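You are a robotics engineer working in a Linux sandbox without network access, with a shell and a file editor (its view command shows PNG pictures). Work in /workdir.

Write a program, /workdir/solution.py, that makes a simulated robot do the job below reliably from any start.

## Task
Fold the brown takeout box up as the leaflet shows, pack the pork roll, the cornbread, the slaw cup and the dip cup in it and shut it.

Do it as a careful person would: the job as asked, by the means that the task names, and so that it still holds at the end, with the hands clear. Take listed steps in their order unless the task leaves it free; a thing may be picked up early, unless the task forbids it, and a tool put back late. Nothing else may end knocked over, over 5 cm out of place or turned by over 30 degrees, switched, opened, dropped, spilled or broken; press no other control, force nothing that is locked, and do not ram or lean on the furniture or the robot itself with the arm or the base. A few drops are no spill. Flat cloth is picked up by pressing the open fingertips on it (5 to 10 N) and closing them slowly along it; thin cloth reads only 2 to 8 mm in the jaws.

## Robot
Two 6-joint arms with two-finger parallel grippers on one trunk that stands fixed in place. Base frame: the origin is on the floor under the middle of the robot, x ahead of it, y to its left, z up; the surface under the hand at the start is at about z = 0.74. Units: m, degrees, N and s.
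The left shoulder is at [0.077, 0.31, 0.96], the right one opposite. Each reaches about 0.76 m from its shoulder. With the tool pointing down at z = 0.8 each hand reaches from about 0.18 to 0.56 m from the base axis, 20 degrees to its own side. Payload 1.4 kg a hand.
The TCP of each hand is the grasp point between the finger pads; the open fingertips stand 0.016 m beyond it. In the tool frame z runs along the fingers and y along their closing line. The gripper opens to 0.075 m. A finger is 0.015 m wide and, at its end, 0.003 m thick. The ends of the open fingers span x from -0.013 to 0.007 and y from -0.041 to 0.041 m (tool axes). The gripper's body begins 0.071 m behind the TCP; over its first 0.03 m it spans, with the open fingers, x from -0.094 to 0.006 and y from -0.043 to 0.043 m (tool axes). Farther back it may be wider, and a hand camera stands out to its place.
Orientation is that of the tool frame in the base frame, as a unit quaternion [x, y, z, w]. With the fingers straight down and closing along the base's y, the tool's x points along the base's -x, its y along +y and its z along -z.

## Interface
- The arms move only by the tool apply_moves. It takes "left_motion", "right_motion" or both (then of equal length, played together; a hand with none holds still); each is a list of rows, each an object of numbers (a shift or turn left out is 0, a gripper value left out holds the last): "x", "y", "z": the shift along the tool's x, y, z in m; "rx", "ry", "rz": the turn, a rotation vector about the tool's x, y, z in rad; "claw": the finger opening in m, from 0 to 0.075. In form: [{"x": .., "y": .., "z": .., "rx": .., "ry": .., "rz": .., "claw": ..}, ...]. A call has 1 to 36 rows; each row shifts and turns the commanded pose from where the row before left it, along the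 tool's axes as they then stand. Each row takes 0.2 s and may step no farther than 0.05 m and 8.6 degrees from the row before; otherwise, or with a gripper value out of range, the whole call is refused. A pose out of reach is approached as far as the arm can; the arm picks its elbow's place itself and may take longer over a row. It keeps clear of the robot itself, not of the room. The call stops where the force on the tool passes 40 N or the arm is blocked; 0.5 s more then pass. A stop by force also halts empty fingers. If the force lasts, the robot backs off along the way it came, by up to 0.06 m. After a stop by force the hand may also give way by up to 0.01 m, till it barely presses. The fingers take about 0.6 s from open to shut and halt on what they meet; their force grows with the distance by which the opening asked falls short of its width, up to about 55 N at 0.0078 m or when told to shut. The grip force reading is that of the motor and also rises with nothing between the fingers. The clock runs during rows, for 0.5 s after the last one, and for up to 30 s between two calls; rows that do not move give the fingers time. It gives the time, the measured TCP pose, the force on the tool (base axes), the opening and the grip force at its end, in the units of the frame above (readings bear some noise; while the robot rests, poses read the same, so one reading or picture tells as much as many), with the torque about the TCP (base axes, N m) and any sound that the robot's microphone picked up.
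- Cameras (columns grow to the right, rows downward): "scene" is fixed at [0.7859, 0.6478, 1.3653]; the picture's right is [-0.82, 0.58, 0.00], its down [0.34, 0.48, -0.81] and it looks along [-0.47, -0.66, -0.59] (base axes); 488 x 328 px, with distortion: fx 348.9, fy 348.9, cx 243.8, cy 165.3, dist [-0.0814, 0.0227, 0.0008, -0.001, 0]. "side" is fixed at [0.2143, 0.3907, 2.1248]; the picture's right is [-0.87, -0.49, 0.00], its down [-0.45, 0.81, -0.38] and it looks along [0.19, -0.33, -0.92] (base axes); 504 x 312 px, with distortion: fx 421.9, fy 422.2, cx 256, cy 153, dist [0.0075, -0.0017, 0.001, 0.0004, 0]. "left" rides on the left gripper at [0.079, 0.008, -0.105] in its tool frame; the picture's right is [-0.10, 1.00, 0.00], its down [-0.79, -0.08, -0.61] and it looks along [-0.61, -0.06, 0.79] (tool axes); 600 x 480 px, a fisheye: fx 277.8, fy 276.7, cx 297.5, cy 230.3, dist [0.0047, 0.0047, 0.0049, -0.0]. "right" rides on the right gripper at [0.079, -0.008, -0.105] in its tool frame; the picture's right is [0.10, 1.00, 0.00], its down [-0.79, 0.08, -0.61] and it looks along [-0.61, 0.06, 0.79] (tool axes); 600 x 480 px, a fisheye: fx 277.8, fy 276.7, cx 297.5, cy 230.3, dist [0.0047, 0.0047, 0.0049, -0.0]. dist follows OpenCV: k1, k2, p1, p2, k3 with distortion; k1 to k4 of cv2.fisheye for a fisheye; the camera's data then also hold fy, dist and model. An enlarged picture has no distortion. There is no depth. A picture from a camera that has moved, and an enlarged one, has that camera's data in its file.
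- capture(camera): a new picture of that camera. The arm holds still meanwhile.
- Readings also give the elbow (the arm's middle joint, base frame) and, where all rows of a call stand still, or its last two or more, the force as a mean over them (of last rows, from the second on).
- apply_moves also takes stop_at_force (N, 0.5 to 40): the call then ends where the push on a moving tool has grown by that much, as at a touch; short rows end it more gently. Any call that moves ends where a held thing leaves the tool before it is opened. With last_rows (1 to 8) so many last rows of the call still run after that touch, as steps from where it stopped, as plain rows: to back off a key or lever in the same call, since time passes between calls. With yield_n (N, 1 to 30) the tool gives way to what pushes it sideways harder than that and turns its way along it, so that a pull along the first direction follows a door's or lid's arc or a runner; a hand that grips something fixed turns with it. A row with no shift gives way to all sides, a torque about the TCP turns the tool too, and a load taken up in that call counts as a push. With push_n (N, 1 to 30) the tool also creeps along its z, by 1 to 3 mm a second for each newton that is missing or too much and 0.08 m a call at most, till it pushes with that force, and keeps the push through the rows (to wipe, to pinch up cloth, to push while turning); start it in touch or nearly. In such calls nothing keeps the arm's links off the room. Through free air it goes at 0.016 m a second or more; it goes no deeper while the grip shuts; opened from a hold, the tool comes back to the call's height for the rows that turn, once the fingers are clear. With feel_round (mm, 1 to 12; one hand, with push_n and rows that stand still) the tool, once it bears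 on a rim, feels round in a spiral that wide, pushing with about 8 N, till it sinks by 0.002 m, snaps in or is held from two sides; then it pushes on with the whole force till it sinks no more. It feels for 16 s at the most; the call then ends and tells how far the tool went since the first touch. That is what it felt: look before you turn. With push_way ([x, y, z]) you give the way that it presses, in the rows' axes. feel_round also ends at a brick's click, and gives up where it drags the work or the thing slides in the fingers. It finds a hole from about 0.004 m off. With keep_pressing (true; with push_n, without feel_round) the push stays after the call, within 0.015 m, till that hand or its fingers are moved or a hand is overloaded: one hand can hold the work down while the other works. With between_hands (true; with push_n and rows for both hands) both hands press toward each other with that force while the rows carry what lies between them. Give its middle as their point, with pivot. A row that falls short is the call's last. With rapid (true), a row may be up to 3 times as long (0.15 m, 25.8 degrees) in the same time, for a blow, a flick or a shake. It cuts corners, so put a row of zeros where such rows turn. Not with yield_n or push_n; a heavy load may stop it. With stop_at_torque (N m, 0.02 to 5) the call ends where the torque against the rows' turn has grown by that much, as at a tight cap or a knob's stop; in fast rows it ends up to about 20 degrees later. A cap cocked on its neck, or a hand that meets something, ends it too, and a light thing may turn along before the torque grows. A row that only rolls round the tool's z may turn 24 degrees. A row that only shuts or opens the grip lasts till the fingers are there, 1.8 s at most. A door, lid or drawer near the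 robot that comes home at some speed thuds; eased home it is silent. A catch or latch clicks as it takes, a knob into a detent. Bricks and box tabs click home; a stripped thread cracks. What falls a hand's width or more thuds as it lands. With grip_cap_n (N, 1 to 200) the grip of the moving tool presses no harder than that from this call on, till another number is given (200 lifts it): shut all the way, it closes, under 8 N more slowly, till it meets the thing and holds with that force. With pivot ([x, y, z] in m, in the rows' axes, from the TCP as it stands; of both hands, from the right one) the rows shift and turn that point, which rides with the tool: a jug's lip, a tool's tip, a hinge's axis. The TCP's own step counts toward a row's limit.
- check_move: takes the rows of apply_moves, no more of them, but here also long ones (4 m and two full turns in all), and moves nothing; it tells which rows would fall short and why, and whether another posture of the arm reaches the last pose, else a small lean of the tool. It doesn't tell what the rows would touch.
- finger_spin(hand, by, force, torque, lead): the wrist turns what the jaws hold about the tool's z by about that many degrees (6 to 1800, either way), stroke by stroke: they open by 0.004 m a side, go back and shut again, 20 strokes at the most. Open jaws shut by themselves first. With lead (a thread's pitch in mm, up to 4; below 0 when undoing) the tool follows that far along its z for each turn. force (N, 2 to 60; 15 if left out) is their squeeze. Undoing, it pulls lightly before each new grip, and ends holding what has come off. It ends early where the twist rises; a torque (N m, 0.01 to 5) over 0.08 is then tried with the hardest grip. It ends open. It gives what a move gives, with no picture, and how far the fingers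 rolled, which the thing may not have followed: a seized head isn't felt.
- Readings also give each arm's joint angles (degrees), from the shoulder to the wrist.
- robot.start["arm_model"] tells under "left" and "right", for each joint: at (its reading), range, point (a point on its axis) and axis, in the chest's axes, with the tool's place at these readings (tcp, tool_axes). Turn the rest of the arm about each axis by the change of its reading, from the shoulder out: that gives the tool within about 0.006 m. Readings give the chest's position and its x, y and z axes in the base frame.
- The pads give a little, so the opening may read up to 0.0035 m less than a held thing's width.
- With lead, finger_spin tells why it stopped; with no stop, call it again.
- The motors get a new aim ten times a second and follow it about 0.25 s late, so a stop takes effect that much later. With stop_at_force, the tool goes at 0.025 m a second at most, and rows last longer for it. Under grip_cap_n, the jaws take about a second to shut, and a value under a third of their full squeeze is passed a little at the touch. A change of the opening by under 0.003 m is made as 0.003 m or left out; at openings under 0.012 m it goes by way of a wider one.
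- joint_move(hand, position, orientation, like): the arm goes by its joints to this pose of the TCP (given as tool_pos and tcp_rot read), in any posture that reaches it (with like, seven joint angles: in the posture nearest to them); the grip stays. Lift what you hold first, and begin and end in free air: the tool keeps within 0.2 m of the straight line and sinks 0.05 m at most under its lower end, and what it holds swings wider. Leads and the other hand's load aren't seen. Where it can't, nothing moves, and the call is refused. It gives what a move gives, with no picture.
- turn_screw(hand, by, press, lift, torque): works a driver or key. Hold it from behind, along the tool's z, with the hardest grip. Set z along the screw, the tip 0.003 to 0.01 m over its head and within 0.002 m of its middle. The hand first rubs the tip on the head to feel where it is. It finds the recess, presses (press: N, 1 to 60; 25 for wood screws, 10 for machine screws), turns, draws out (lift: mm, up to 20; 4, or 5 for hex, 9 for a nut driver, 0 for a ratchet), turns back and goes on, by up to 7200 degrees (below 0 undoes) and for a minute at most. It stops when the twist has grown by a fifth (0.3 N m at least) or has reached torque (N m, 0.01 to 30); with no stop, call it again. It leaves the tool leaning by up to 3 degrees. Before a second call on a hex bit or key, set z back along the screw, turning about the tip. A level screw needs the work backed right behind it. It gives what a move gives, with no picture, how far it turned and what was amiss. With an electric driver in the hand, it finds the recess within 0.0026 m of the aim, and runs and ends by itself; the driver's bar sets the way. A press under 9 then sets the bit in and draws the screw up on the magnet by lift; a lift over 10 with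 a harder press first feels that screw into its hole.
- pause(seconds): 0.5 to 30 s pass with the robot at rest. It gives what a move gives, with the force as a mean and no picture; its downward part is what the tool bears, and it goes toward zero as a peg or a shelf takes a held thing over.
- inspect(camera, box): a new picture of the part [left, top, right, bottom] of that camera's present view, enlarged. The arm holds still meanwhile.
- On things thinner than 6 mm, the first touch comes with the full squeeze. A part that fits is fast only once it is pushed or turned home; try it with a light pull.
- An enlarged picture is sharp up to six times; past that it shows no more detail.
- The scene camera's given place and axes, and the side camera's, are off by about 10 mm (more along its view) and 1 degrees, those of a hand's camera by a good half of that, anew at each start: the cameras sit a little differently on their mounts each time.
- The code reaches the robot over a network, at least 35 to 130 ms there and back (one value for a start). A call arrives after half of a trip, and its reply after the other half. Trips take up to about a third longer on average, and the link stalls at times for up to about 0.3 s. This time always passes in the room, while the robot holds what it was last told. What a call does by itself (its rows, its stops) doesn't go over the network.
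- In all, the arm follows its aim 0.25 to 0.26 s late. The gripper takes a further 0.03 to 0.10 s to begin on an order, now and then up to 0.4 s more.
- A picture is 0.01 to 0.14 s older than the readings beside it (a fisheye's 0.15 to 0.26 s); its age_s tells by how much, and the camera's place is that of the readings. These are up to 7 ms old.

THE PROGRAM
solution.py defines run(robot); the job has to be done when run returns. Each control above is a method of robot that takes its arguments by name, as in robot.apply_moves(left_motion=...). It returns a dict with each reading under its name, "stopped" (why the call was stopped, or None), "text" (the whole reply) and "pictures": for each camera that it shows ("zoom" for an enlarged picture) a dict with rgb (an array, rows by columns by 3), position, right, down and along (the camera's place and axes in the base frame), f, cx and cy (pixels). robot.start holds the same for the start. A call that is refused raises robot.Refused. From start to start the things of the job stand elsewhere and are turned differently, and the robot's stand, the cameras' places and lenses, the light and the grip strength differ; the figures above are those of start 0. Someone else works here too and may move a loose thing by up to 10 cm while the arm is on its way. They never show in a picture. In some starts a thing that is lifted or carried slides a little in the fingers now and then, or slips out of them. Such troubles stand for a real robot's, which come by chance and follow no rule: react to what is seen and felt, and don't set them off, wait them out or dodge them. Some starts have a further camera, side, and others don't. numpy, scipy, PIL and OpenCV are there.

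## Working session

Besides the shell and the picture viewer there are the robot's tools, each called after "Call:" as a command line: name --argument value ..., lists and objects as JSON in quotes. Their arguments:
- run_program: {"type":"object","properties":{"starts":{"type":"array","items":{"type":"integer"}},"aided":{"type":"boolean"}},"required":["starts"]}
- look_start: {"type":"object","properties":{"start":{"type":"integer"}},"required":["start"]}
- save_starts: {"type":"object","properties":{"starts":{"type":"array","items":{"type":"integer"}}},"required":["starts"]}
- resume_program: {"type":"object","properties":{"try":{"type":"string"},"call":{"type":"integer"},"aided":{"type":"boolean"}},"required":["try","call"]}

Start 0 reads:
t: 0.0
left_tool_pos: [0.2727, 0.4456, 1.0002]
left_tcp_rot: [-0.001, 1.0, 0.005, -0.003]
left_wrist_force: [0.1, -0.7, 1.0]
left_wrist_torque: [0.0, -0.01, 0.03]
left_gripper_width: 0.075
left_finger_force: 0.1
left_joint angles: [-29.2, 5.1, 0.0, 94.8, 80.1, 90.7, -29.1]
left_elbow: [0.0979, 0.3211, 1.2228]
right_tool_pos: [0.3335, -0.2101, 0.9791]
right_tcp_rot: [-0.001, 1.0, 0.006, 0.001]
right_wrist_force: [-0.8, -0.1, 0.3]
right_wrist_torque: [0.03, -0.03, -0.01]
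right_gripper_width: 0.075
right_finger_force: 0.0
right_joint angles: [15.5, 12.4, 0.0, 91.0, 76.3, 89.4, 15.4]
right_elbow: [0.134, -0.2797, 1.2179]
chest position: [0.0001, -0.0001, 0.9601]
chest axes: [[1.0, -0.0002, 0.0], [0.0002, 1.0, 0.0], [0.0, 0.0, 1.0]]
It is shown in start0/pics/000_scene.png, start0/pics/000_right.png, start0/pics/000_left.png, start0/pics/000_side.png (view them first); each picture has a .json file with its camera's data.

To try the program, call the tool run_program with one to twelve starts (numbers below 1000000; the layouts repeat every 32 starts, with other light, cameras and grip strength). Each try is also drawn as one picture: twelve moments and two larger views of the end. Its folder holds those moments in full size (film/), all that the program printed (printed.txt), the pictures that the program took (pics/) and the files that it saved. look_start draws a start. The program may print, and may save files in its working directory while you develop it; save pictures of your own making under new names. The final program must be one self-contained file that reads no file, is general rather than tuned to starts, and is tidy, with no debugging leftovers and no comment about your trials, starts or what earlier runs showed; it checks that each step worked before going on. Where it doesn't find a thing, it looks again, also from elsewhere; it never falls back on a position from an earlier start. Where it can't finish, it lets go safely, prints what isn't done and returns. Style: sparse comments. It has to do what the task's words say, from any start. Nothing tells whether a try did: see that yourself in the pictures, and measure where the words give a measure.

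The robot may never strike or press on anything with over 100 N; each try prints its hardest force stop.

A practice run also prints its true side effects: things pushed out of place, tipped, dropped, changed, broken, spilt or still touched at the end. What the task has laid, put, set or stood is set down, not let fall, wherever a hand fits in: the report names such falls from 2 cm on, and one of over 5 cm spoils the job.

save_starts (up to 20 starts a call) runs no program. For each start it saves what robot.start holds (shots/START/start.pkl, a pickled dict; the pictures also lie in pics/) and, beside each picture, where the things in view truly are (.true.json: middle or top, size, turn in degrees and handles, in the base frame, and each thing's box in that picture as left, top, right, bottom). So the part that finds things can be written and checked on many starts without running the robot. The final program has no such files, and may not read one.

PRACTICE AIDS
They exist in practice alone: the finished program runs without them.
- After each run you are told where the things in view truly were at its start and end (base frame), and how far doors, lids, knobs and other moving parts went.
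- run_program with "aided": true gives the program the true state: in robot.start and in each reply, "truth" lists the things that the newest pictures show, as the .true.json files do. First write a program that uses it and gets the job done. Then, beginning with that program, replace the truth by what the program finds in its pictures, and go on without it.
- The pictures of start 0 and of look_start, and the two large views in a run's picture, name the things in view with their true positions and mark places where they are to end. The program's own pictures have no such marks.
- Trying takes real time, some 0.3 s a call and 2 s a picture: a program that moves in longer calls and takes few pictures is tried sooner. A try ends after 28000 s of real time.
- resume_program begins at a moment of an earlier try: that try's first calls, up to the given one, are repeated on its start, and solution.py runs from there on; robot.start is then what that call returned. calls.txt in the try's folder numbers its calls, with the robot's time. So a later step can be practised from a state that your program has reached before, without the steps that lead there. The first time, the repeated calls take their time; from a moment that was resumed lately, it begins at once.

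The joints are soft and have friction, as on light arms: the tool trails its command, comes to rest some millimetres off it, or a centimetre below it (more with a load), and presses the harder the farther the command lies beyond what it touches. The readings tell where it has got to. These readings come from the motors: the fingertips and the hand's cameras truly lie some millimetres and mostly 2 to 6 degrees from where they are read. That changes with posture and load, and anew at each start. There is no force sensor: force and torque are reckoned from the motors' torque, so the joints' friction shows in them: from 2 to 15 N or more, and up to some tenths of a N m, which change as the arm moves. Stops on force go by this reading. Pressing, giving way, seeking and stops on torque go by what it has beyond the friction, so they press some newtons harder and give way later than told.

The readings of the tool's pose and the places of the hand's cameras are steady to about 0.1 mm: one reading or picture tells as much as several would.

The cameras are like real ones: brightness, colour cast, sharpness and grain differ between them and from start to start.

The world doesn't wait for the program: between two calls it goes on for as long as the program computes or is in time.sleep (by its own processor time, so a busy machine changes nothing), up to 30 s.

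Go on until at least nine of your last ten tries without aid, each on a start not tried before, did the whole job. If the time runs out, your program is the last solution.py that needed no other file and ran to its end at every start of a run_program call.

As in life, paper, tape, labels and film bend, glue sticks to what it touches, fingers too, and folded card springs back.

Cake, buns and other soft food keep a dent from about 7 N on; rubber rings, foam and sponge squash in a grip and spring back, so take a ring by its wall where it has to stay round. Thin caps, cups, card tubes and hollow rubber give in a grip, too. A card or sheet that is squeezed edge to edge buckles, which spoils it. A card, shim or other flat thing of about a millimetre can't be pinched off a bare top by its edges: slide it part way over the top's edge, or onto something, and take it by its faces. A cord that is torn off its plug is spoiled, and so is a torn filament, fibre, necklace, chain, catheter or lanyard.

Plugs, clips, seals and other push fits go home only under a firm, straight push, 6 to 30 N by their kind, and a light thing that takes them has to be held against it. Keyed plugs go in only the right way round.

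```bash
cd /workdir; ls -laR . | head -50; cat start0/pics/*.json; nproc; free -g; python3 -V
```

```text
.:
total 16
drwxr-xr-x  4 agent agent 4096 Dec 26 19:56 .
drwxr-xr-x 22 root  root  4096 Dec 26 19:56 ..
drwxr-xr-x  2 agent agent 4096 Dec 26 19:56 pics
drwxr-xr-x  3 agent agent 4096 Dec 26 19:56 start0

./pics:
total 8
drwxr-xr-x 2 agent agent 4096 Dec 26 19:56 .
drwxr-xr-x 4 agent agent 4096 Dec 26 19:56 ..

./start0:
total 12
drwxr-xr-x 3 agent agent 4096 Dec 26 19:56 .
drwxr-xr-x 4 agent agent 4096 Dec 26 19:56 ..
drwxr-xr-x 2 agent agent 4096 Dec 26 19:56 pics

./start0/pics:
total 1368
drwxr-xr-x 2 agent agent   4096 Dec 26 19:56 .
drwxr-xr-x 3 agent agent   4096 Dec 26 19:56 ..
-rw-r--r-- 1 agent agent    272 Jan  1  1970 000_left.json
-rw-r--r-- 1 agent agent 431959 Jan  1  1970 000_left.png
-rw-r--r-- 1 agent agent    271 Jan  1  1970 000_right.json
-rw-r--r-- 1 agent agent 441439 Jan  1  1970 000_right.png
-rw-r--r-- 1 agent agent    276 Jan  1  1970 000_scene.json
-rw-r--r-- 1 agent agent 245192 Jan  1  1970 000_scene.png
-rw-r--r-- 1 agent agent    275 Jan  1  1970 000_side.json
-rw-r--r-- 1 agent agent 250124 Jan  1  1970 000_side.png
{"position": [0.1944, 0.4521, 1.1054], "right": [0.0977, 0.9952, 0.0104], "down": [0.7905, -0.0839, 0.6068], "along": [0.6047, -0.0511, -0.7948], "f": 277.8, "cx": 297.5, "cy": 230.3, "fy": 276.7, "dist": [0.0047, 0.0047, 0.0049, -0.0], "model": "fisheye", "age_s": 0.238}{"position": [0.2543, -0.2183, 1.0833], "right": [-0.0972, 0.9952, 0.0124], "down": [0.7857, 0.069, 0.6148], "along": [0.6109, 0.0694, -0.7886], "f": 277.8, "cx": 297.5, "cy": 230.3, "fy": 276.7, "dist": [0.0047, 0.0047, 0.0049, -0.0], "model": "fisheye", "age_s": 0.204}{"position": [0.7859, 0.6478, 1.3653], "right": [-0.8165, 0.5773, 0.0], "down": [0.3387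, 0.4791, -0.8098], "along": [-0.4675, -0.6612, -0.5867], "f": 348.9, "cx": 243.8, "cy": 165.3, "fy": 348.9, "dist": [-0.0814, 0.0227, 0.0008, -0.001, 0], "model": "radial", "age_s": 0.118}{"position": [0.2143, 0.3907, 2.1248], "right": [-0.873, -0.4876, 0.0], "down": [-0.4504, 0.8063, -0.3834], "along": [0.1869, -0.3347, -0.9236], "f": 421.9, "cx": 256.0, "cy": 153.0, "fy": 422.2, "dist": [0.0075, -0.0017, 0.001, 0.0004, 0], "model": "radial", "age_s": 0.057}2
               total        used        free      shared  buff/cache   available
Mem:               3           0           3           0           0           3
Swap:              0           0           0
Python 3.13.15
```

View /workdir/start0/pics/000_scene.png

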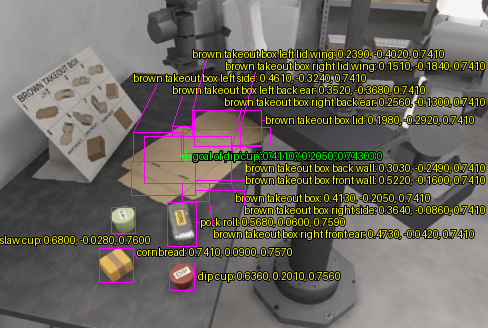

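View /workdir/start0/pics/000_right.png

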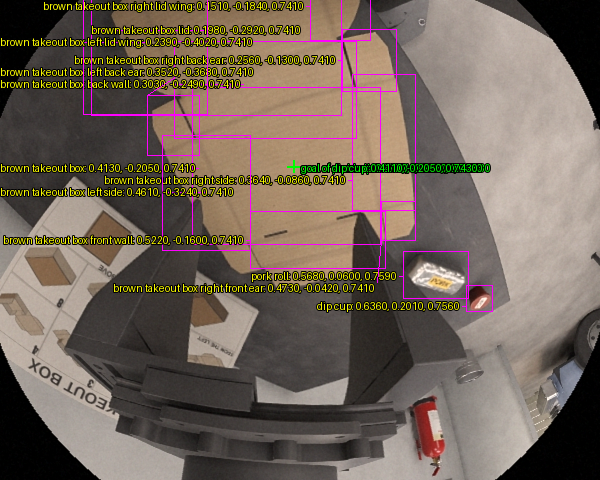

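View /workdir/start0/pics/000_left.png

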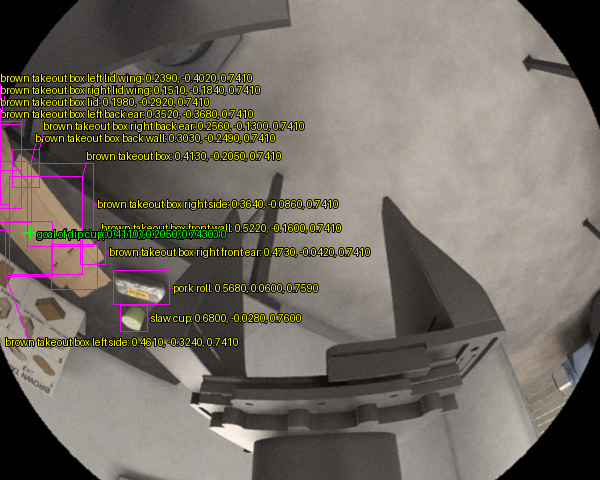

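View /workdir/start0/pics/000_side.png

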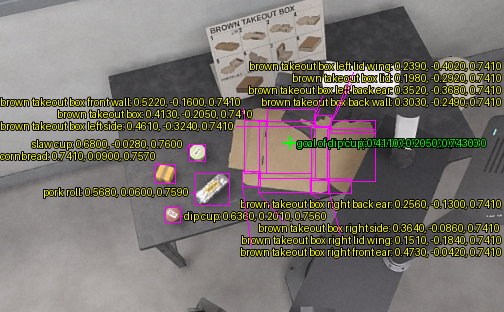

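Call:
save_starts --starts '[0,1,2,3,4,5,6,7,8,9,10,11,12,13,14,15,16,17,18,19]'

```text
shots/0: start.pkl, pics/000_scene.true.json, pics/000_right.true.json, pics/000_left.true.json, pics/000_side.true.json
shots/1: start.pkl, pics/000_scene.true.json, pics/000_right.true.json, pics/000_left.true.json, pics/000_side.true.json
shots/2: start.pkl, pics/000_scene.true.json, pics/000_right.true.json, pics/000_left.true.json, pics/000_side.true.json
shots/3: start.pkl, pics/000_scene.true.json, pics/000_right.true.json, pics/000_left.true.json, pics/000_side.true.json
shots/4: start.pkl, pics/000_scene.true.json, pics/000_right.true.json, pics/000_left.true.json, pics/000_side.true.json
shots/5: start.pkl, pics/000_scene.true.json, pics/000_right.true.json, pics/000_left.true.json, pics/000_side.true.json
shots/6: start.pkl, pics/000_scene.true.json, pics/000_right.true.json, pics/000_left.true.json, pics/000_side.true.json
shots/7: start.pkl, pics/000_scene.true.json, pics/000_right.true.json, pics/000_left.true.json, pics/000_side.true.json
shots/8: start.pkl, pics/000_scene.true.json, pics/000_right.true.json, pics/000_left.true.json, pics/000_side.true.json
shots/9: start.pkl, pics/000_scene.true.json, pics/000_right.true.json, pics/000_left.true.json, pics/000_side.true.json
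shots/10: start.pkl, pics/000_scene.true.json, pics/000_right.true.json, pics/000_left.true.json, pics/000_side.true.json
shots/11: start.pkl, pics/000_scene.true.json, pics/000_right.true.json, pics/000_left.true.json, pics/000_side.true.json
shots/12: start.pkl, pics/000_scene.true.json, pics/000_right.true.json, pics/000_left.true.json, pics/000_side.true.json
shots/13: start.pkl, pics/000_scene.true.json, pics/000_right.true.json, pics/000_left.true.json, pics/000_side.true.json
shots/14: start.pkl, pics/000_scene.true.json, pics/000_right.true.json, pics/000_left.true.json, pics/000_side.true.json
shots/15: start.pkl, pics/000_scene.true.json, pics/000_right.true.json, pics/000_left.true.json, pics/000_side.true.json
shots/16: start.pkl, pics/000_scene.true.json, pics/000_right.true.json, pics/000_left.true.json, pics/000_side.true.json
shots/17: start.pkl, pics/000_scene.true.json, pics/000_right.true.json, pics/000_left.true.json, pics/000_side.true.json
shots/18: start.pkl, pics/000_scene.true.json, pics/000_right.true.json, pics/000_left.true.json, pics/000_side.true.json
shots/19: start.pkl, pics/000_scene.true.json, pics/000_right.true.json, pics/000_left.true.json, pics/000_side.true.json
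```

```bash
cd /workdir; ls -R shots | head -40; cat shots/0/pics/*scene*.true.json
```

```text
shots:
0
1
10
11
12
13
14
15
16
17
18
19
2
3
4
5
6
7
8
9

shots/0:
pics
start.pkl

shots/0/pics:
000_left.json
000_left.png
000_left.true.json
000_right.json
000_right.png
000_right.true.json
000_scene.json
000_scene.png
000_scene.true.json
000_side.json
000_side.png
000_side.true.json

{"time_s": 0.0, "things": [{"name": "brown takeout box", "centre": [0.413, -0.205, 0.741], "size": [0.203, 0.183, 0.003], "yaw": 112.0, "tilt": 0, "foot_top_z": [0.74, 0.743], "box": [144, 136, 231, 183]}, {"name": "pork roll", "centre": [0.568, 0.06, 0.759], "size": [0.125, 0.052, 0.038], "yaw": 72.0, "tilt": 0, "foot_top_z": [0.74, 0.778], "box": [167, 202, 196, 246]}, {"name": "brown takeout box inside", "top": [0.411, -0.205, 0.743], "size": [0.176, 0.146], "yaw": 112.0}, {"name": "cornbread", "centre": [0.741, 0.09, 0.757], "size": [0.052, 0.052, 0.034], "yaw": 101.0, "tilt": 0, "foot_top_z": [0.74, 0.774], "box": [99, 248, 133, 282]}, {"name": "slaw cup", "centre": [0.68, -0.028, 0.76], "size": [0.056, 0.056, 0.04], "yaw": 83.0, "tilt": 0, "foot_top_z": [0.74, 0.78], "box": [111, 207, 135, 233]}, {"name": "dip cup", "centre": [0.636, 0.201, 0.756], "size": [0.05, 0.05, 0.032], "yaw": 179.0, "tilt": 0, "foot_top_z": [0.74, 0.772], "box": [169, 263, 194, 290]}, {"name": "brown takeout box back wall", "centre": [0.303, -0.249, 0.741], "moves": "turns", "axis": [-0.38, 0.93, 0.0], "pivot": [0.328, -0.239, 0.741], "now": -0.0, "shut_open": [90.0, 0.0], "box": [183, 129, 240, 153]}, {"name": "brown takeout box right back ear", "centre": [0.256, -0.13, 0.741], "handles": [[0.236, -0.143, 0.741]], "moves": "turns", "axis": [-0.38, 0.93, 0.0], "pivot": [0.282, -0.119, 0.741], "now": 0.0, "shut_open":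 [90.0, 0.0], "box": [232, 145, 251, 158]}, {"name": "brown takeout box right side", "centre": [0.364, -0.086, 0.741], "moves": "turns", "axis": [0.93, 0.38, 0.0], "pivot": [0.374, -0.111, 0.741], "now": 0.0, "shut_open": [90.0, 0.0], "box": [195, 154, 245, 190]}, {"name": "brown takeout box left back ear", "centre": [0.352, -0.368, 0.741], "handles": [[0.327, -0.366, 0.741]], "moves": "turns", "axis": [-0.38, 0.93, 0.0], "pivot": [0.379, -0.357, 0.741], "now": 0.0, "shut_open": [90.0, 0.0], "box": [172, 126, 192, 136]}, {"name": "brown takeout box lid", "centre": [0.198, -0.292, 0.741], "moves": "turns", "axis": [-0.38, 0.93, 0.0], "pivot": [0.279, -0.259, 0.741], "now": 0.0, "shut_open": [90.0, 0.0], "box": [194, 110, 261, 146]}, {"name": "brown takeout box left side", "centre": [0.461, -0.324, 0.741], "moves": "turns", "axis": [-0.93, -0.38, 0.0], "pivot": [0.451, -0.299, 0.741], "now": 0.0, "shut_open": [90.0, 0.0], "box": [133, 132, 181, 161]}, {"name": "brown takeout box right lid wing", "centre": [0.151, -0.184, 0.741], "handles": [[0.133, -0.174, 0.741]], "moves": "turns", "axis": [0.93, 0.38, 0.0], "pivot": [0.162, -0.202, 0.741], "now": 0.0, "shut_open": [90.0, 0.0], "box": [240, 127, 270, 145]}, {"name": "brown takeout box front wall", "centre": [0.522, -0.16, 0.741], "moves": "turns", "axis": [0.38, -0.93, 0.0], "pivot": [0.497, -0.17, 0.741], "now": -0.0, "shut_open": [90.0, 0.0], "box": [131, 161, 195, 195]}, {"name": "brown takeout box left lid wing", "centre": [0.239, -0.402, 0.741], "handles": [[0.234, -0.422, 0.741]], "moves": "turns", "axis": [-0.93, -0.38, 0.0], "pivot": [0.235, -0.382, 0.741], "now": 0.0, "shut_open": [90.0, 0.0], "box": [192, 110, 221, 129]}, {"name": "brown takeout box right front ear", "centre": [0.473, -0.042, 0.741], "handles":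 [[0.496, -0.037, 0.741]], "moves": "turns", "axis": [0.38, -0.93, 0.0], "pivot": [0.446, -0.052, 0.741], "now": -0.0, "shut_open": [90.0, 0.0], "box": [182, 183, 209, 201]}]}
```

Call:
save_starts --starts '[20,21,22,23,24,25,26,27,28,29,30,31]'

```text
shots/20: start.pkl, pics/000_scene.true.json, pics/000_right.true.json, pics/000_left.true.json, pics/000_side.true.json
shots/21: start.pkl, pics/000_scene.true.json, pics/000_right.true.json, pics/000_left.true.json, pics/000_side.true.json
shots/22: start.pkl, pics/000_scene.true.json, pics/000_right.true.json, pics/000_left.true.json, pics/000_side.true.json
shots/23: start.pkl, pics/000_scene.true.json, pics/000_right.true.json, pics/000_left.true.json, pics/000_side.true.json
shots/24: start.pkl, pics/000_scene.true.json, pics/000_right.true.json, pics/000_left.true.json, pics/000_side.true.json
shots/25: start.pkl, pics/000_scene.true.json, pics/000_right.true.json, pics/000_left.true.json, pics/000_side.true.json
shots/26: start.pkl, pics/000_scene.true.json, pics/000_right.true.json, pics/000_left.true.json, pics/000_side.true.json
shots/27: start.pkl, pics/000_scene.true.json, pics/000_right.true.json, pics/000_left.true.json, pics/000_side.true.json
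shots/28: start.pkl, pics/000_scene.true.json, pics/000_right.true.json, pics/000_left.true.json, pics/000_side.true.json
shots/29: start.pkl, pics/000_scene.true.json, pics/000_right.true.json, pics/000_left.true.json, pics/000_side.true.json
shots/30: start.pkl, pics/000_scene.true.json, pics/000_right.true.json, pics/000_left.true.json, pics/000_side.true.json
start 31: the simulator could not run this start; take another
```

```bash
cd /workdir; cat > ov.py <<'E'
import pickle, json, glob, numpy as np
from PIL import Image
d=pickle.load(open('shots/0/start.pkl','rb'))
for k,v in d.items():
    if k!='pictures': print(k, v)
for s in range(20):
    d=pickle.load(open(f'shots/{s}/start.pkl','rb'))
    th={}
    for f in glob.glob(f'shots/{s}/pics/*.true.json'):
        for t in json.load(open(f))['things']: th[t['name']]=t
    print(s, list(d['pictures']), np.round(d['left_tool_pos'],2), np.round(d['right_tool_pos'],2))
    for n,t in th.items():
        if 'size' in t: print('   ',n,t.get('centre',t.get('top')),t['size'],t['yaw'])
E
python3 ov.py
```

```text
stopped None
text t: 0.0
left_tool_pos: [0.2727, 0.4456, 1.0002]
left_tcp_rot: [-0.001, 1.0, 0.005, -0.003]
left_wrist_force: [0.1, -0.7, 1.0]
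left_wrist_torque: [0.0, -0.01, 0.03]
left_gripper_width: 0.075
left_finger_force: 0.1
left_joint angles: [-29.2, 5.1, 0.0, 94.8, 80.1, 90.7, -29.1]
left_elbow: [0.0979, 0.3211, 1.2228]
right_tool_pos: [0.3335, -0.2101, 0.9791]
right_tcp_rot: [-0.001, 1.0, 0.006, 0.001]
right_wrist_force: [-0.8, -0.1, 0.3]
right_wrist_torque: [0.03, -0.03, -0.01]
right_gripper_width: 0.075
right_finger_force: 0.0
right_joint angles: [15.5, 12.4, 0.0, 91.0, 76.3, 89.4, 15.4]
right_elbow: [0.134, -0.2797, 1.2179]
chest position: [0.0001, -0.0001, 0.9601]
chest axes: [[1.0, -0.0002, 0.0], [0.0002, 1.0, 0.0], [0.0, 0.0, 1.0]]
t 0.0
left_tool_pos [0.2727, 0.4456, 1.0002]
left_tcp_rot [-0.001, 1.0, 0.005, -0.003]
left_wrist_force [0.1, -0.7, 1.0]
left_wrist_torque [0.0, -0.01, 0.03]
left_gripper_width 0.075
left_finger_force 0.1
left_joint angles [-29.2, 5.1, 0.0, 94.8, 80.1, 90.7, -29.1]
left_elbow [0.0979, 0.3211, 1.2228]
right_tool_pos [0.3335, -0.2101, 0.9791]
right_tcp_rot [-0.001, 1.0, 0.006, 0.001]
right_wrist_force [-0.8, -0.1, 0.3]
right_wrist_torque [0.03, -0.03, -0.01]
right_gripper_width 0.075
right_finger_force 0.0
right_joint angles [15.5, 12.4, 0.0, 91.0, 76.3, 89.4, 15.4]
right_elbow [0.134, -0.2797, 1.2179]
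chest position [0.0001, -0.0001, 0.9601]
chest axes [[1.0, -0.0002, 0.0], [0.0002, 1.0, 0.0], [0.0, 0.0, 1.0]]
arm_model {'left': {'at': [-29.22, 5.08, 0.0, 94.81, 80.1, 90.68, -29.09], 'range': [[-148.0, 173.0], [-88.0, 118.0], [0.0, 0.0], [2.0, 175.0], [-88.0, 88.0], [2.0, 178.0], [-118.0, 118.0]], 'point': [[0.06, 0.3, -0.0409], [0.0775, 0.3097, 0.0], [0.0775, 0.3097, 0.0], [0.0979, 0.3212, 0.263], [0.3175, 0.444, 0.28], [0.352, 0.4633, 0.206], [0.3173, 0.4444, 0.1707]], 'axis': [[0.0, 0.0, -1.0], [-0.4882, 0.8728, 0.0], [0.0, 0.0, 0.0], [-0.4882, 0.8728, 0.0], [-0.4882, 0.8728, 0.0], [0.8728, 0.4882, 0.0002], [0.0056, -0.0104, 0.9999]], 'slides': [False, False, False, False, False, False, False], 'tcp': [0.2726, 0.4457, 0.04], 'tool_axes': [[-1.0, -0.0024, 0.0056], [-0.0023, 0.9999, 0.0104], [-0.0056, 0.0104, -0.9999]]}, 'right': {'at': [15.53, 12.37, 0.0, 91.03, 76.28, 89.36, 15.41], 'range': [[-148.0, 173.0], [-88.0, 118.0], [0.0, 0.0], [2.0, 175.0], [-88.0, 88.0], [2.0, 178.0], [-118.0, 118.0]], 'point': [[0.06, -0.3, -0.0409], [0.0793, -0.2946, 0.0], [0.0793, -0.2946, 0.0], [0.1337, -0.2795, 0.2579], [0.3768, -0.2119, 0.2594], [0.4152, -0.2013, 0.1857], [0.3773, -0.2114, 0.1501]], 'axis': [[0.0, 0.0, 1.0], [-0.2677, 0.9635, 0.0], [0.0, 0.0, 0.0], [-0.2677, 0.9635, 0.0], [-0.2677, 0.9635, 0.0], [-0.9635, -0.2677, -0.0055], [0.0023, 0.0123, -0.9999]], 'slides': [False, False, False, False, False, False, False], 'tcp': [0.3336, -0.2099, 0.0191], 'tool_axes': [[-1.0, -0.0021, -0.0024], [-0.0021, 0.9999, 0.0123], [0.0023, 0.0123, -0.9999]]}}
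0 ['scene', 'right', 'left', 'side'] [0.27 0.45 1.  ] [ 0.33 -0.21  0.98]
    brown takeout box [0.413, -0.205, 0.741] [0.203, 0.183, 0.003] 112.0
    pork roll [0.568, 0.06, 0.759] [0.125, 0.052, 0.038] 72.0
    brown takeout box inside [0.411, -0.205, 0.743] [0.176, 0.146] 112.0
    cornbread [0.741, 0.09, 0.757] [0.052, 0.052, 0.034] 101.0
    slaw cup [0.68, -0.028, 0.76] [0.056, 0.056, 0.04] 83.0
    dip cup [0.636, 0.201, 0.756] [0.05, 0.05, 0.032] 179.0
1 ['scene', 'right', 'left', 'side'] [0.33 0.52 0.95] [ 0.26 -0.09  1.01]
    brown takeout box [0.262, -0.167, 0.741] [0.203, 0.183, 0.003] 126.0
    pork roll [0.524, 0.201, 0.759] [0.125, 0.052, 0.038] -135.0
    brown takeout box inside [0.26, -0.168, 0.743] [0.176, 0.146] 126.0
    cornbread [0.621, 0.167, 0.757] [0.052, 0.052, 0.034] 176.0
    slaw cup [0.65, 0.019, 0.76] [0.056, 0.056, 0.04] 56.0
    dip cup [0.468, 0.079, 0.756] [0.05, 0.05, 0.032] 50.0
2 ['scene', 'right', 'left', 'side'] [0.31 0.12 0.95] [ 0.31 -0.13  0.95]
    brown takeout box [0.401, -0.172, 0.741] [0.203, 0.183, 0.003] 170.0
    pork roll [0.318, 0.206, 0.759] [0.125, 0.052, 0.038] -44.0
    brown takeout box inside [0.4, -0.173, 0.743] [0.176, 0.146] 170.0
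    cornbread [0.296, 0.055, 0.757] [0.052, 0.052, 0.034] -118.0
    slaw cup [0.565, 0.136, 0.76] [0.056, 0.056, 0.04] 70.0
    dip cup [0.423, 0.18, 0.756] [0.05, 0.05, 0.032] 178.0
3 ['scene', 'right', 'left', 'side'] [0.3  0.15 0.98] [ 0.32 -0.1   0.95]
    brown takeout box [0.316, -0.149, 0.741] [0.203, 0.183, 0.003] 138.0
    pork roll [0.512, 0.174, 0.759] [0.125, 0.052, 0.038] -158.0
    brown takeout box inside [0.315, -0.15, 0.743] [0.176, 0.146] 138.0
    cornbread [0.569, 0.091, 0.757] [0.052, 0.052, 0.034] -64.0
    slaw cup [0.705, 0.152, 0.76] [0.056, 0.056, 0.04] -165.0
    dip cup [0.59, -0.09, 0.756] [0.05, 0.05, 0.032] -138.0
4 ['scene', 'right', 'left', 'side'] [0.33 0.23 0.95] [ 0.27 -0.05  1.  ]
    brown takeout box [0.414, -0.098, 0.741] [0.203, 0.183, 0.003] 133.0
    pork roll [0.644, 0.273, 0.759] [0.125, 0.052, 0.038] -77.0
    brown takeout box inside [0.413, -0.099, 0.743] [0.176, 0.146] 133.0
    cornbread [0.75, 0.199, 0.757] [0.052, 0.052, 0.034] 143.0
    slaw cup [0.554, 0.19, 0.76] [0.056, 0.056, 0.04] -61.0
    dip cup [0.716, 0.113, 0.756] [0.05, 0.05, 0.032] 52.0
5 ['scene', 'right', 'left', 'side'] [0.31 0.13 0.99] [ 0.31 -0.11  0.95]
    brown takeout box [0.412, -0.205, 0.741] [0.203, 0.183, 0.003] 143.0
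    pork roll [0.384, 0.271, 0.759] [0.125, 0.052, 0.038] 57.0
    brown takeout box inside [0.411, -0.207, 0.743] [0.176, 0.146] 143.0
    cornbread [0.324, 0.106, 0.757] [0.052, 0.052, 0.034] -144.0
    slaw cup [0.645, 0.132, 0.76] [0.056, 0.056, 0.04] 96.0
    dip cup [0.46, 0.072, 0.756] [0.05, 0.05, 0.032] 153.0
6 ['scene', 'right', 'left', 'side'] [0.36 0.17 0.95] [ 0.27 -0.06  0.95]
    brown takeout box [0.343, -0.094, 0.741] [0.203, 0.183, 0.003] 159.0
    pork roll [0.667, 0.291, 0.759] [0.125, 0.052, 0.038] -144.0
    brown takeout box inside [0.343, -0.096, 0.743] [0.176, 0.146] 159.0
    cornbread [0.629, 0.144, 0.757] [0.052, 0.052, 0.034] 48.0
    slaw cup [0.703, -0.032, 0.76] [0.056, 0.056, 0.04] 156.0
    dip cup [0.538, 0.196, 0.756] [0.05, 0.05, 0.032] -148.0
7 ['scene', 'right', 'left', 'side'] [0.36 0.47 0.95] [ 0.31 -0.24  0.99]
    brown takeout box [0.324, -0.173, 0.741] [0.203, 0.183, 0.003] 143.0
    pork roll [0.688, -0.054, 0.759] [0.125, 0.052, 0.038] -154.0
    brown takeout box inside [0.323, -0.175, 0.743] [0.176, 0.146] 143.0
    cornbread [0.564, 0.089, 0.757] [0.052, 0.052, 0.034] 116.0
    slaw cup [0.557, -0.166, 0.76] [0.056, 0.056, 0.04] 140.0
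    dip cup [0.543, -0.003, 0.756] [0.05, 0.05, 0.032] 26.0
8 ['scene', 'right', 'left', 'side'] [0.33 0.53 0.95] [ 0.26 -0.46  1.01]
    brown takeout box [0.379, -0.104, 0.741] [0.203, 0.183, 0.003] 140.0
    pork roll [0.554, 0.2, 0.759] [0.125, 0.052, 0.038] 70.0
    brown takeout box inside [0.378, -0.105, 0.743] [0.176, 0.146] 140.0
    cornbread [0.616, 0.076, 0.757] [0.052, 0.052, 0.034] 133.0
    slaw cup [0.704, 0.115, 0.76] [0.056, 0.056, 0.04] 89.0
    dip cup [0.702, -0.055, 0.756] [0.05, 0.05, 0.032] 85.0
    leaflet [0.475, -0.405, 0.873] [0.42, 0.193, 0.265] -131.0
9 ['scene', 'right', 'left', 'side'] [0.27 0.37 1.  ] [0.27 0.   0.95]
    brown takeout box [0.449, 0.086, 0.741] [0.203, 0.183, 0.003] -177.0
    pork roll [0.354, 0.489, 0.759] [0.125, 0.052, 0.038] -103.0
    brown takeout box inside [0.449, 0.084, 0.743] [0.176, 0.146] -177.0
    cornbread [0.329, 0.351, 0.757] [0.052, 0.052, 0.034] -164.0
    slaw cup [0.585, 0.473, 0.76] [0.056, 0.056, 0.04] -68.0
    dip cup [0.425, 0.362, 0.756] [0.05, 0.05, 0.032] 15.0
10 ['scene', 'right', 'left', 'side'] [0.32 0.09 0.95] [ 0.32 -0.23  0.99]
    brown takeout box [0.312, -0.218, 0.741] [0.203, 0.183, 0.003] 149.0
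    pork roll [0.624, 0.074, 0.759] [0.125, 0.052, 0.038] -140.0
    brown takeout box inside [0.311, -0.22, 0.743] [0.176, 0.146] 149.0
    cornbread [0.643, -0.043, 0.757] [0.052, 0.052, 0.034] -152.0
    slaw cup [0.523, -0.024, 0.76] [0.056, 0.056, 0.04] 13.0
    dip cup [0.43, 0.037, 0.756] [0.05, 0.05, 0.032] -69.0
11 ['scene', 'right', 'left', 'side'] [0.35 0.17 0.95] [ 0.31 -0.12  0.99]
    brown takeout box [0.361, -0.073, 0.741] [0.203, 0.183, 0.003] 149.0
    pork roll [0.545, 0.143, 0.759] [0.125, 0.052, 0.038] 61.0
    brown takeout box inside [0.36, -0.074, 0.743] [0.176, 0.146] 149.0
    cornbread [0.679, 0.088, 0.757] [0.052, 0.052, 0.034] -158.0
    slaw cup [0.654, 0.297, 0.76] [0.056, 0.056, 0.04] -58.0
    dip cup [0.584, 0.016, 0.756] [0.05, 0.05, 0.032] 61.0
12 ['scene', 'right', 'left', 'side'] [0.36 0.16 0.95] [ 0.26 -0.09  1.01]
    brown takeout box [0.282, -0.106, 0.741] [0.203, 0.183, 0.003] 141.0
    pork roll [0.557, 0.206, 0.759] [0.125, 0.052, 0.038] 175.0
    brown takeout box inside [0.281, -0.108, 0.743] [0.176, 0.146] 141.0
    cornbread [0.578, 0.048, 0.757] [0.052, 0.052, 0.034] 26.0
    slaw cup [0.7, 0.055, 0.76] [0.056, 0.056, 0.04] -96.0
    dip cup [0.404, 0.147, 0.756] [0.05, 0.05, 0.032] -171.0
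13 ['scene', 'right', 'left', 'side'] [0.32 0.53 0.95] [ 0.31 -0.12  0.95]
    brown takeout box [0.377, -0.191, 0.741] [0.203, 0.183, 0.003] 163.0
    pork roll [0.382, 0.208, 0.759] [0.125, 0.052, 0.038] -75.0
    brown takeout box inside [0.376, -0.193, 0.743] [0.176, 0.146] 163.0
    cornbread [0.304, 0.086, 0.757] [0.052, 0.052, 0.034] -40.0
    slaw cup [0.593, 0.108, 0.76] [0.056, 0.056, 0.04] -60.0
    dip cup [0.645, 0.248, 0.756] [0.05, 0.05, 0.032] 37.0
14 ['scene', 'right', 'left', 'side'] [0.36 0.17 0.95] [ 0.3  -0.13  0.95]
    brown takeout box [0.322, -0.121, 0.741] [0.203, 0.183, 0.003] 150.0
    pork roll [0.506, 0.18, 0.759] [0.125, 0.052, 0.038] 174.0
    brown takeout box inside [0.321, -0.123, 0.743] [0.176, 0.146] 150.0
    cornbread [0.655, 0.159, 0.757] [0.052, 0.052, 0.034] -180.0
    slaw cup [0.649, -0.002, 0.76] [0.056, 0.056, 0.04] -102.0
    dip cup [0.394, 0.135, 0.756] [0.05, 0.05, 0.032] -49.0
15 ['scene', 'right', 'left', 'side'] [0.29 0.43 1.  ] [ 0.34 -0.2   0.95]
    brown takeout box [0.315, -0.218, 0.741] [0.203, 0.183, 0.003] 129.0
    pork roll [0.583, 0.151, 0.759] [0.125, 0.052, 0.038] 54.0
    brown takeout box inside [0.313, -0.219, 0.743] [0.176, 0.146] 129.0
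    cornbread [0.45, 0.067, 0.757] [0.052, 0.052, 0.034] 61.0
    slaw cup [0.541, -0.02, 0.76] [0.056, 0.056, 0.04] 138.0
    dip cup [0.675, -0.034, 0.756] [0.05, 0.05, 0.032] 120.0
16 ['scene', 'right', 'left', 'side'] [0.28 0.18 1.  ] [ 0.32 -0.08  0.95]
    brown takeout box [0.454, 0.038, 0.741] [0.203, 0.183, 0.003] 131.0
    pork roll [0.736, 0.022, 0.759] [0.125, 0.052, 0.038] 160.0
    brown takeout box inside [0.453, 0.037, 0.743] [0.176, 0.146] 131.0
    cornbread [0.736, 0.209, 0.757] [0.052, 0.052, 0.034] 130.0
    slaw cup [0.679, 0.36, 0.76] [0.056, 0.056, 0.04] -25.0
    dip cup [0.606, 0.253, 0.756] [0.05, 0.05, 0.032] -51.0
17 ['scene', 'right', 'left', 'side'] [0.34 0.51 0.95] [ 0.29 -0.16  1.  ]
    brown takeout box [0.412, -0.213, 0.741] [0.203, 0.183, 0.003] 175.0
    pork roll [0.495, 0.037, 0.759] [0.125, 0.052, 0.038] -2.0
    brown takeout box inside [0.412, -0.215, 0.743] [0.176, 0.146] 175.0
    cornbread [0.349, 0.072, 0.757] [0.052, 0.052, 0.034] 54.0
    slaw cup [0.577, 0.185, 0.76] [0.056, 0.056, 0.04] -172.0
    dip cup [0.459, 0.211, 0.756] [0.05, 0.05, 0.032] 15.0
18 ['scene', 'right', 'left', 'side'] [0.34 0.51 0.95] [ 0.31 -0.13  0.99]
    brown takeout box [0.409, -0.213, 0.741] [0.203, 0.183, 0.003] -179.0
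    pork roll [0.631, 0.139, 0.759] [0.125, 0.052, 0.038] -82.0
    brown takeout box inside [0.409, -0.215, 0.743] [0.176, 0.146] -179.0
    cornbread [0.341, 0.059, 0.757] [0.052, 0.052, 0.034] -69.0
    slaw cup [0.482, 0.12, 0.76] [0.056, 0.056, 0.04] -22.0
    dip cup [0.361, 0.197, 0.756] [0.05, 0.05, 0.032] 143.0
19 ['scene', 'right', 'left', 'side'] [0.35 0.48 0.95] [ 0.3  -0.14  0.99]
    brown takeout box [0.455, -0.292, 0.741] [0.203, 0.183, 0.003] -157.0
    pork roll [0.374, 0.008, 0.759] [0.125, 0.052, 0.038] 7.0
    brown takeout box inside [0.456, -0.294, 0.743] [0.176, 0.146] -157.0
    cornbread [0.566, 0.09, 0.757] [0.052, 0.052, 0.034] -13.0
    slaw cup [0.511, 0.172, 0.76] [0.056, 0.056, 0.04] -91.0
    dip cup [0.4, 0.174, 0.756] [0.05, 0.05, 0.032] -7.0
```

```bash
cd /workdir; cat > mont.py <<'E'
import sys, numpy as np
from PIL import Image, ImageDraw
def mont(files, out, cols=3, scale=1.0, labels=None):
    ims=[Image.open(f).convert('RGB') if isinstance(f,str) else Image.fromarray(f) for f in files]
    ims=[i.resize((int(i.width*scale),int(i.height*scale)),Image.LANCZOS) for i in ims]
    w=max(i.width for i in ims); h=max(i.height for i in ims)
    rows=(len(ims)+cols-1)//cols
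    M=Image.new('RGB',(w*cols,h*rows))
    for k,i in enumerate(ims):
        d=ImageDraw.Draw(i); d.text((3,3), labels[k] if labels else (files[k][-34:] if isinstance(files[k],str) else str(k)), fill=(255,255,0))
        M.paste(i,((k%cols)*w,(k//cols)*h))
    M.save(out)
if __name__=='__main__':
    mont(sys.argv[4:], sys.argv[1], int(sys.argv[2]), float(sys.argv[3]))
E
python3 mont.py m.png 4 0.9 $(for s in 0 1 2 3 4 5 6 7 8 9 10 11 12 13 14 15; do echo shots/$s/pics/000_scene.png; done)
cat > solution.py <<'E'
def run(robot):
    r=robot.inspect(camera='side', box=[200,0,340,110])
    print(r['text'])
    r=robot.inspect(camera='scene', box=[10,40,150,180])
    r=robot.inspect(camera='side', box=[220,95,390,205])
    r=robot.inspect(camera='right', box=[130,0,430,280])
    r=robot.inspect(camera='right', box=[0,170,240,400])
    print({k:(v if k!='rgb' else v.shape) for k,v in r['pictures']['zoom'].items()})
E

```

```text
(no output)
```

View /workdir/m.png

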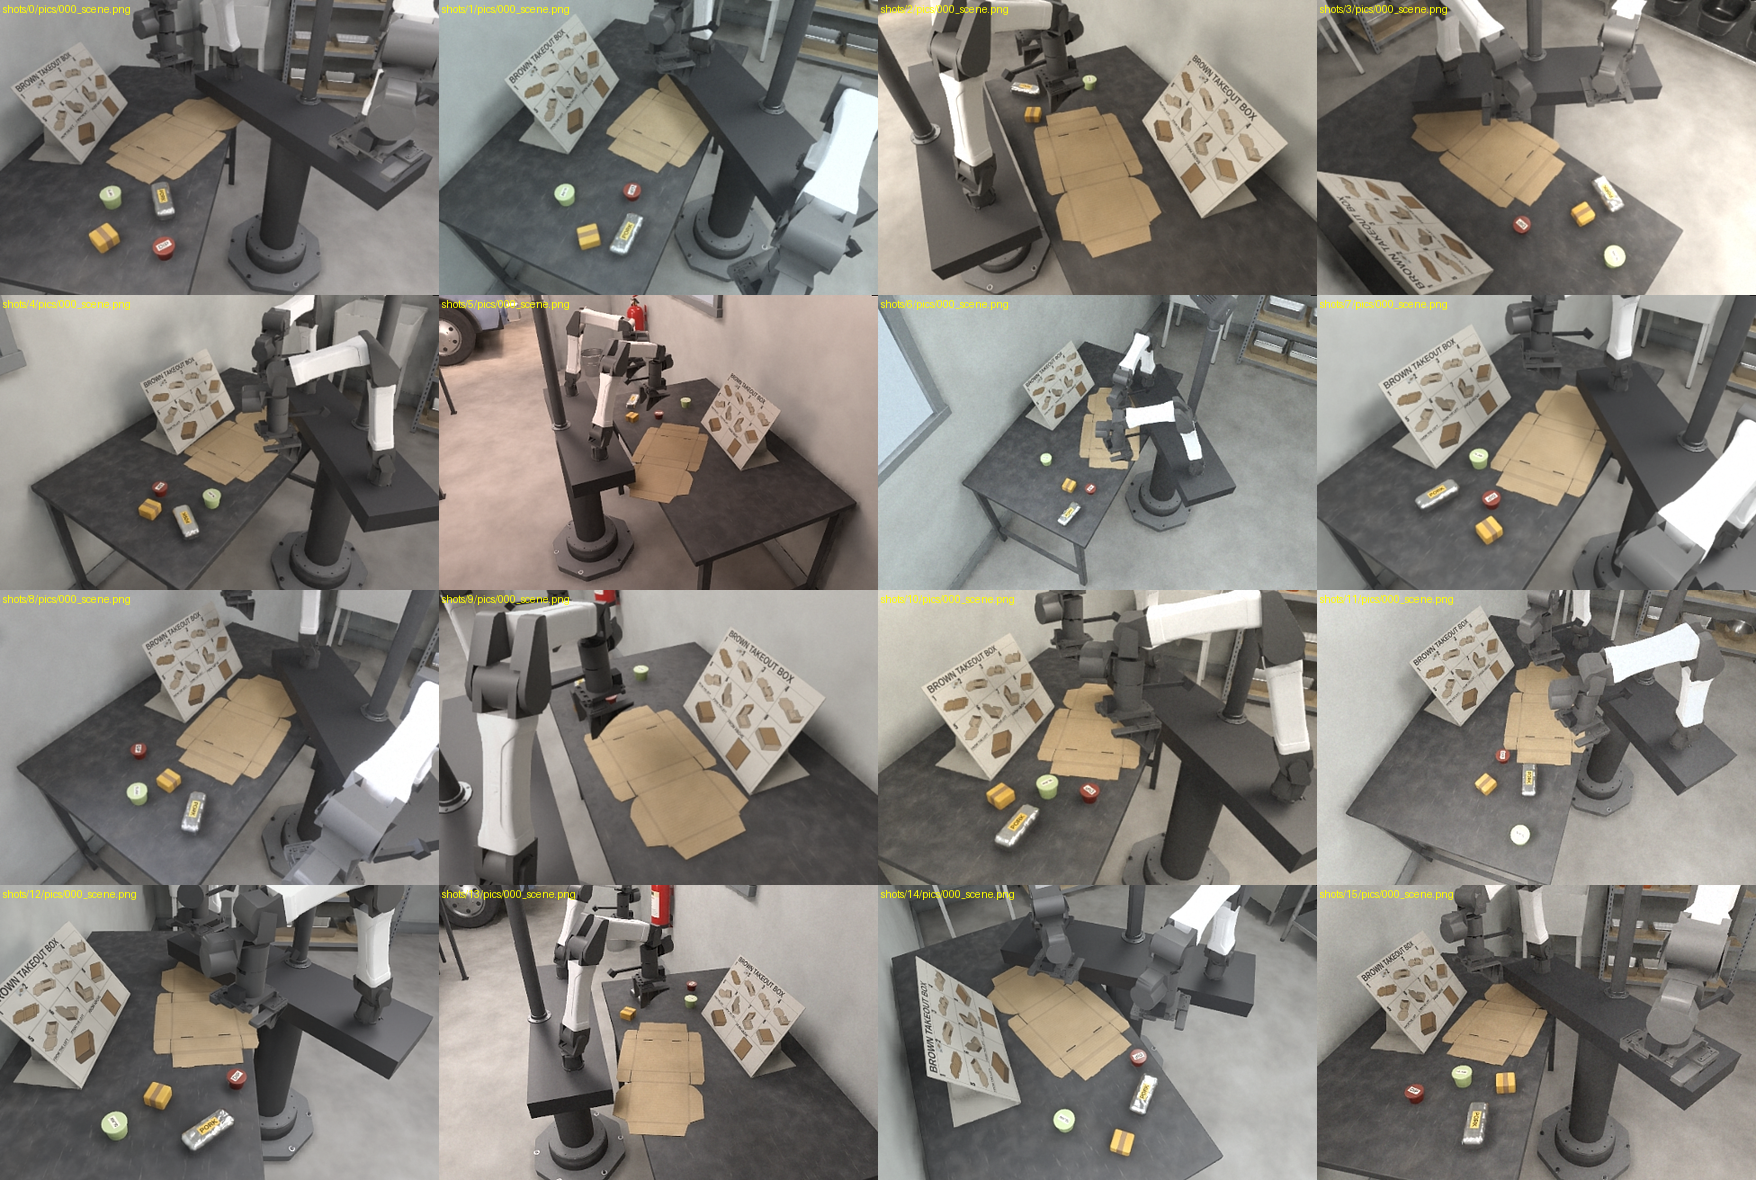

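Call:
run_program --starts '[0]' --aided true

```text
start 0: the program ran to its end; ended at 0 s after 5 calls; force stops 0; side effects: none; picture: runs/003_start0/film.png
truly, at the start (base frame, m): brown takeout box middle [0.413, -0.205, 0.741], turned 112.0 degrees; pork roll middle [0.568, 0.06, 0.759], turned 72.0 degrees; brown takeout box inside top [0.411, -0.205, 0.743], turned 112.0 degrees; cornbread middle [0.741, 0.09, 0.757], turned 101.0 degrees; slaw cup middle [0.68, -0.028, 0.76], turned 83.0 degrees; dip cup middle [0.636, 0.201, 0.756], turned 179.0 degrees; brown takeout box back wall middle [0.303, -0.249, 0.741], turned to -0.0 degrees (shut 90.0, open 0.0); brown takeout box right back ear middle [0.256, -0.13, 0.741], turned to 0.0 degrees (shut 90.0, open 0.0); brown takeout box right side middle [0.364, -0.086, 0.741], turned to 0.0 degrees (shut 90.0, open 0.0); brown takeout box left back ear middle [0.352, -0.368, 0.741], turned to 0.0 degrees (shut 90.0, open 0.0); brown takeout box lid middle [0.198, -0.292, 0.741], turned to 0.0 degrees (shut 90.0, open 0.0); brown takeout box left side middle [0.461, -0.324, 0.741], turned to 0.0 degrees (shut 90.0, open 0.0); brown takeout box right lid wing middle [0.151, -0.184, 0.741], turned to 0.0 degrees (shut 90.0, open 0.0); brown takeout box front wall middle [0.522, -0.16, 0.741], turned to -0.0 degrees (shut 90.0, open 0.0); brown takeout box left lid wing middle [0.239, -0.402, 0.741], turned to 0.0 degrees (shut 90.0, open 0.0); brown takeout box right front ear middle [0.473, -0.042, 0.741], turned to -0.0 degrees (shut 90.0, open 0.0)
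truly, at the end (base frame, m): brown takeout box middle [0.413, -0.205, 0.741], turned 112.0 degrees; pork roll middle [0.568, 0.06, 0.759], turned 72.0 degrees; brown takeout box inside top [0.411, -0.205, 0.743], turned 112.0 degrees; cornbread middle [0.741, 0.09, 0.757], turned 101.0 degrees; slaw cup middle [0.68, -0.028, 0.76], turned 83.0 degrees; dip cup middle [0.636, 0.201, 0.756], turned 179.0 degrees; brown takeout box back wall middle [0.303, -0.249, 0.741], turned to -0.0 degrees (shut 90.0, open 0.0); brown takeout box right back ear middle [0.256, -0.13, 0.741], turned to 0.0 degrees (shut 90.0, open 0.0); brown takeout box right side middle [0.364, -0.086, 0.741], turned to 0.0 degrees (shut 90.0, open 0.0); brown takeout box left back ear middle [0.352, -0.368, 0.741], turned to 0.0 degrees (shut 90.0, open 0.0); brown takeout box lid middle [0.198, -0.292, 0.741], turned to 0.0 degrees (shut 90.0, open 0.0); brown takeout box left side middle [0.461, -0.324, 0.741], turned to 0.0 degrees (shut 90.0, open 0.0); brown takeout box right lid wing middle [0.151, -0.184, 0.741], turned to 0.0 degrees (shut 90.0, open 0.0); brown takeout box front wall middle [0.522, -0.16, 0.741], turned to -0.0 degrees (shut 90.0, open 0.0); brown takeout box left lid wing middle [0.239, -0.402, 0.741], turned to 0.0 degrees (shut 90.0, open 0.0); brown takeout box right front ear middle [0.473, -0.042, 0.741], turned to -0.0 degrees (shut 90.0, open 0.0)
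truly, parts that move: brown takeout box back wall turns from 90 (shut) to 0 (open) degrees: -0 at the start, -0 to -0 on the way, -0 at the end; brown takeout box right back ear turns from 90 (shut) to 0 (open) degrees: 0 at the start, 0 to 0 on the way, 0 at the end; brown takeout box right side turns from 90 (shut) to 0 (open) degrees: 0 at the start, 0 to 0 on the way, 0 at the end; brown takeout box left back ear turns from 90 (shut) to 0 (open) degrees: 0 at the start, 0 to 0 on the way, 0 at the end; brown takeout box lid turns from 90 (shut) to 0 (open) degrees: 0 at the start, 0 to 0 on the way, 0 at the end; brown takeout box left side turns from 90 (shut) to 0 (open) degrees: 0 at the start, 0 to 0 on the way, 0 at the end; brown takeout box right lid wing turns from 90 (shut) to 0 (open) degrees: 0 at the start, 0 to 0 on the way, 0 at the end; brown takeout box front wall turns from 90 (shut) to 0 (open) degrees: -0 at the start, -0 to -0 on the way, -0 at the end
2.84 times; it has an f, cx and cy of its own
{'position': array([ 0.2544, -0.2183,  1.0832]), 'right': array([-0.0968,  0.9952,  0.0126]), 'down': array([0.7857, 0.0686, 0.6149]), 'along': array([ 0.6111,  0.0694, -0.7885]), 'f': 238.9, 'cx': 512.3, 'cy': 87.4, 'age_s': 0.223, 'rgb': (600, 600, 3)}
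```

```bash
cd /workdir; ls -R runs/003_start0; cat runs/003_start0/printed.txt runs/003_start0/calls.txt; python3 mont.py m.png 3 1.0 runs/003_start0/pics/*zoom*.png
```

```text
runs/003_start0:
calls.txt
film
film.png
pics
printed.txt
solution.py

runs/003_start0/film:
00_0s.png
01_0s.png
02_0s.png
03_0s.png
04_0s.png
05_0s.png
06_0s.png
07_0s.png
08_0s.png
09_0s.png
10_0s.png
11_0s.png

runs/003_start0/pics:
000_left.json
000_left.png
000_right.json
000_right.png
000_scene.json
000_scene.png
000_side.json
000_side.png
001_zoom.json
001_zoom.png
002_zoom.json
002_zoom.png
003_zoom.json
003_zoom.png
004_zoom.json
004_zoom.png
005_zoom.json
005_zoom.png
2.84 times; it has an f, cx and cy of its own
{'position': array([ 0.2544, -0.2183,  1.0832]), 'right': array([-0.0968,  0.9952,  0.0126]), 'down': array([0.7857, 0.0686, 0.6149]), 'along': array([ 0.6111,  0.0694, -0.7885]), 'f': 238.9, 'cx': 512.3, 'cy': 87.4, 'age_s': 0.223, 'rgb': (600, 600, 3)}
1 0.1 s inspect
2 0.2 s inspect
3 0.2 s inspect
4 0.3 s inspect
5 0.4 s inspect
```

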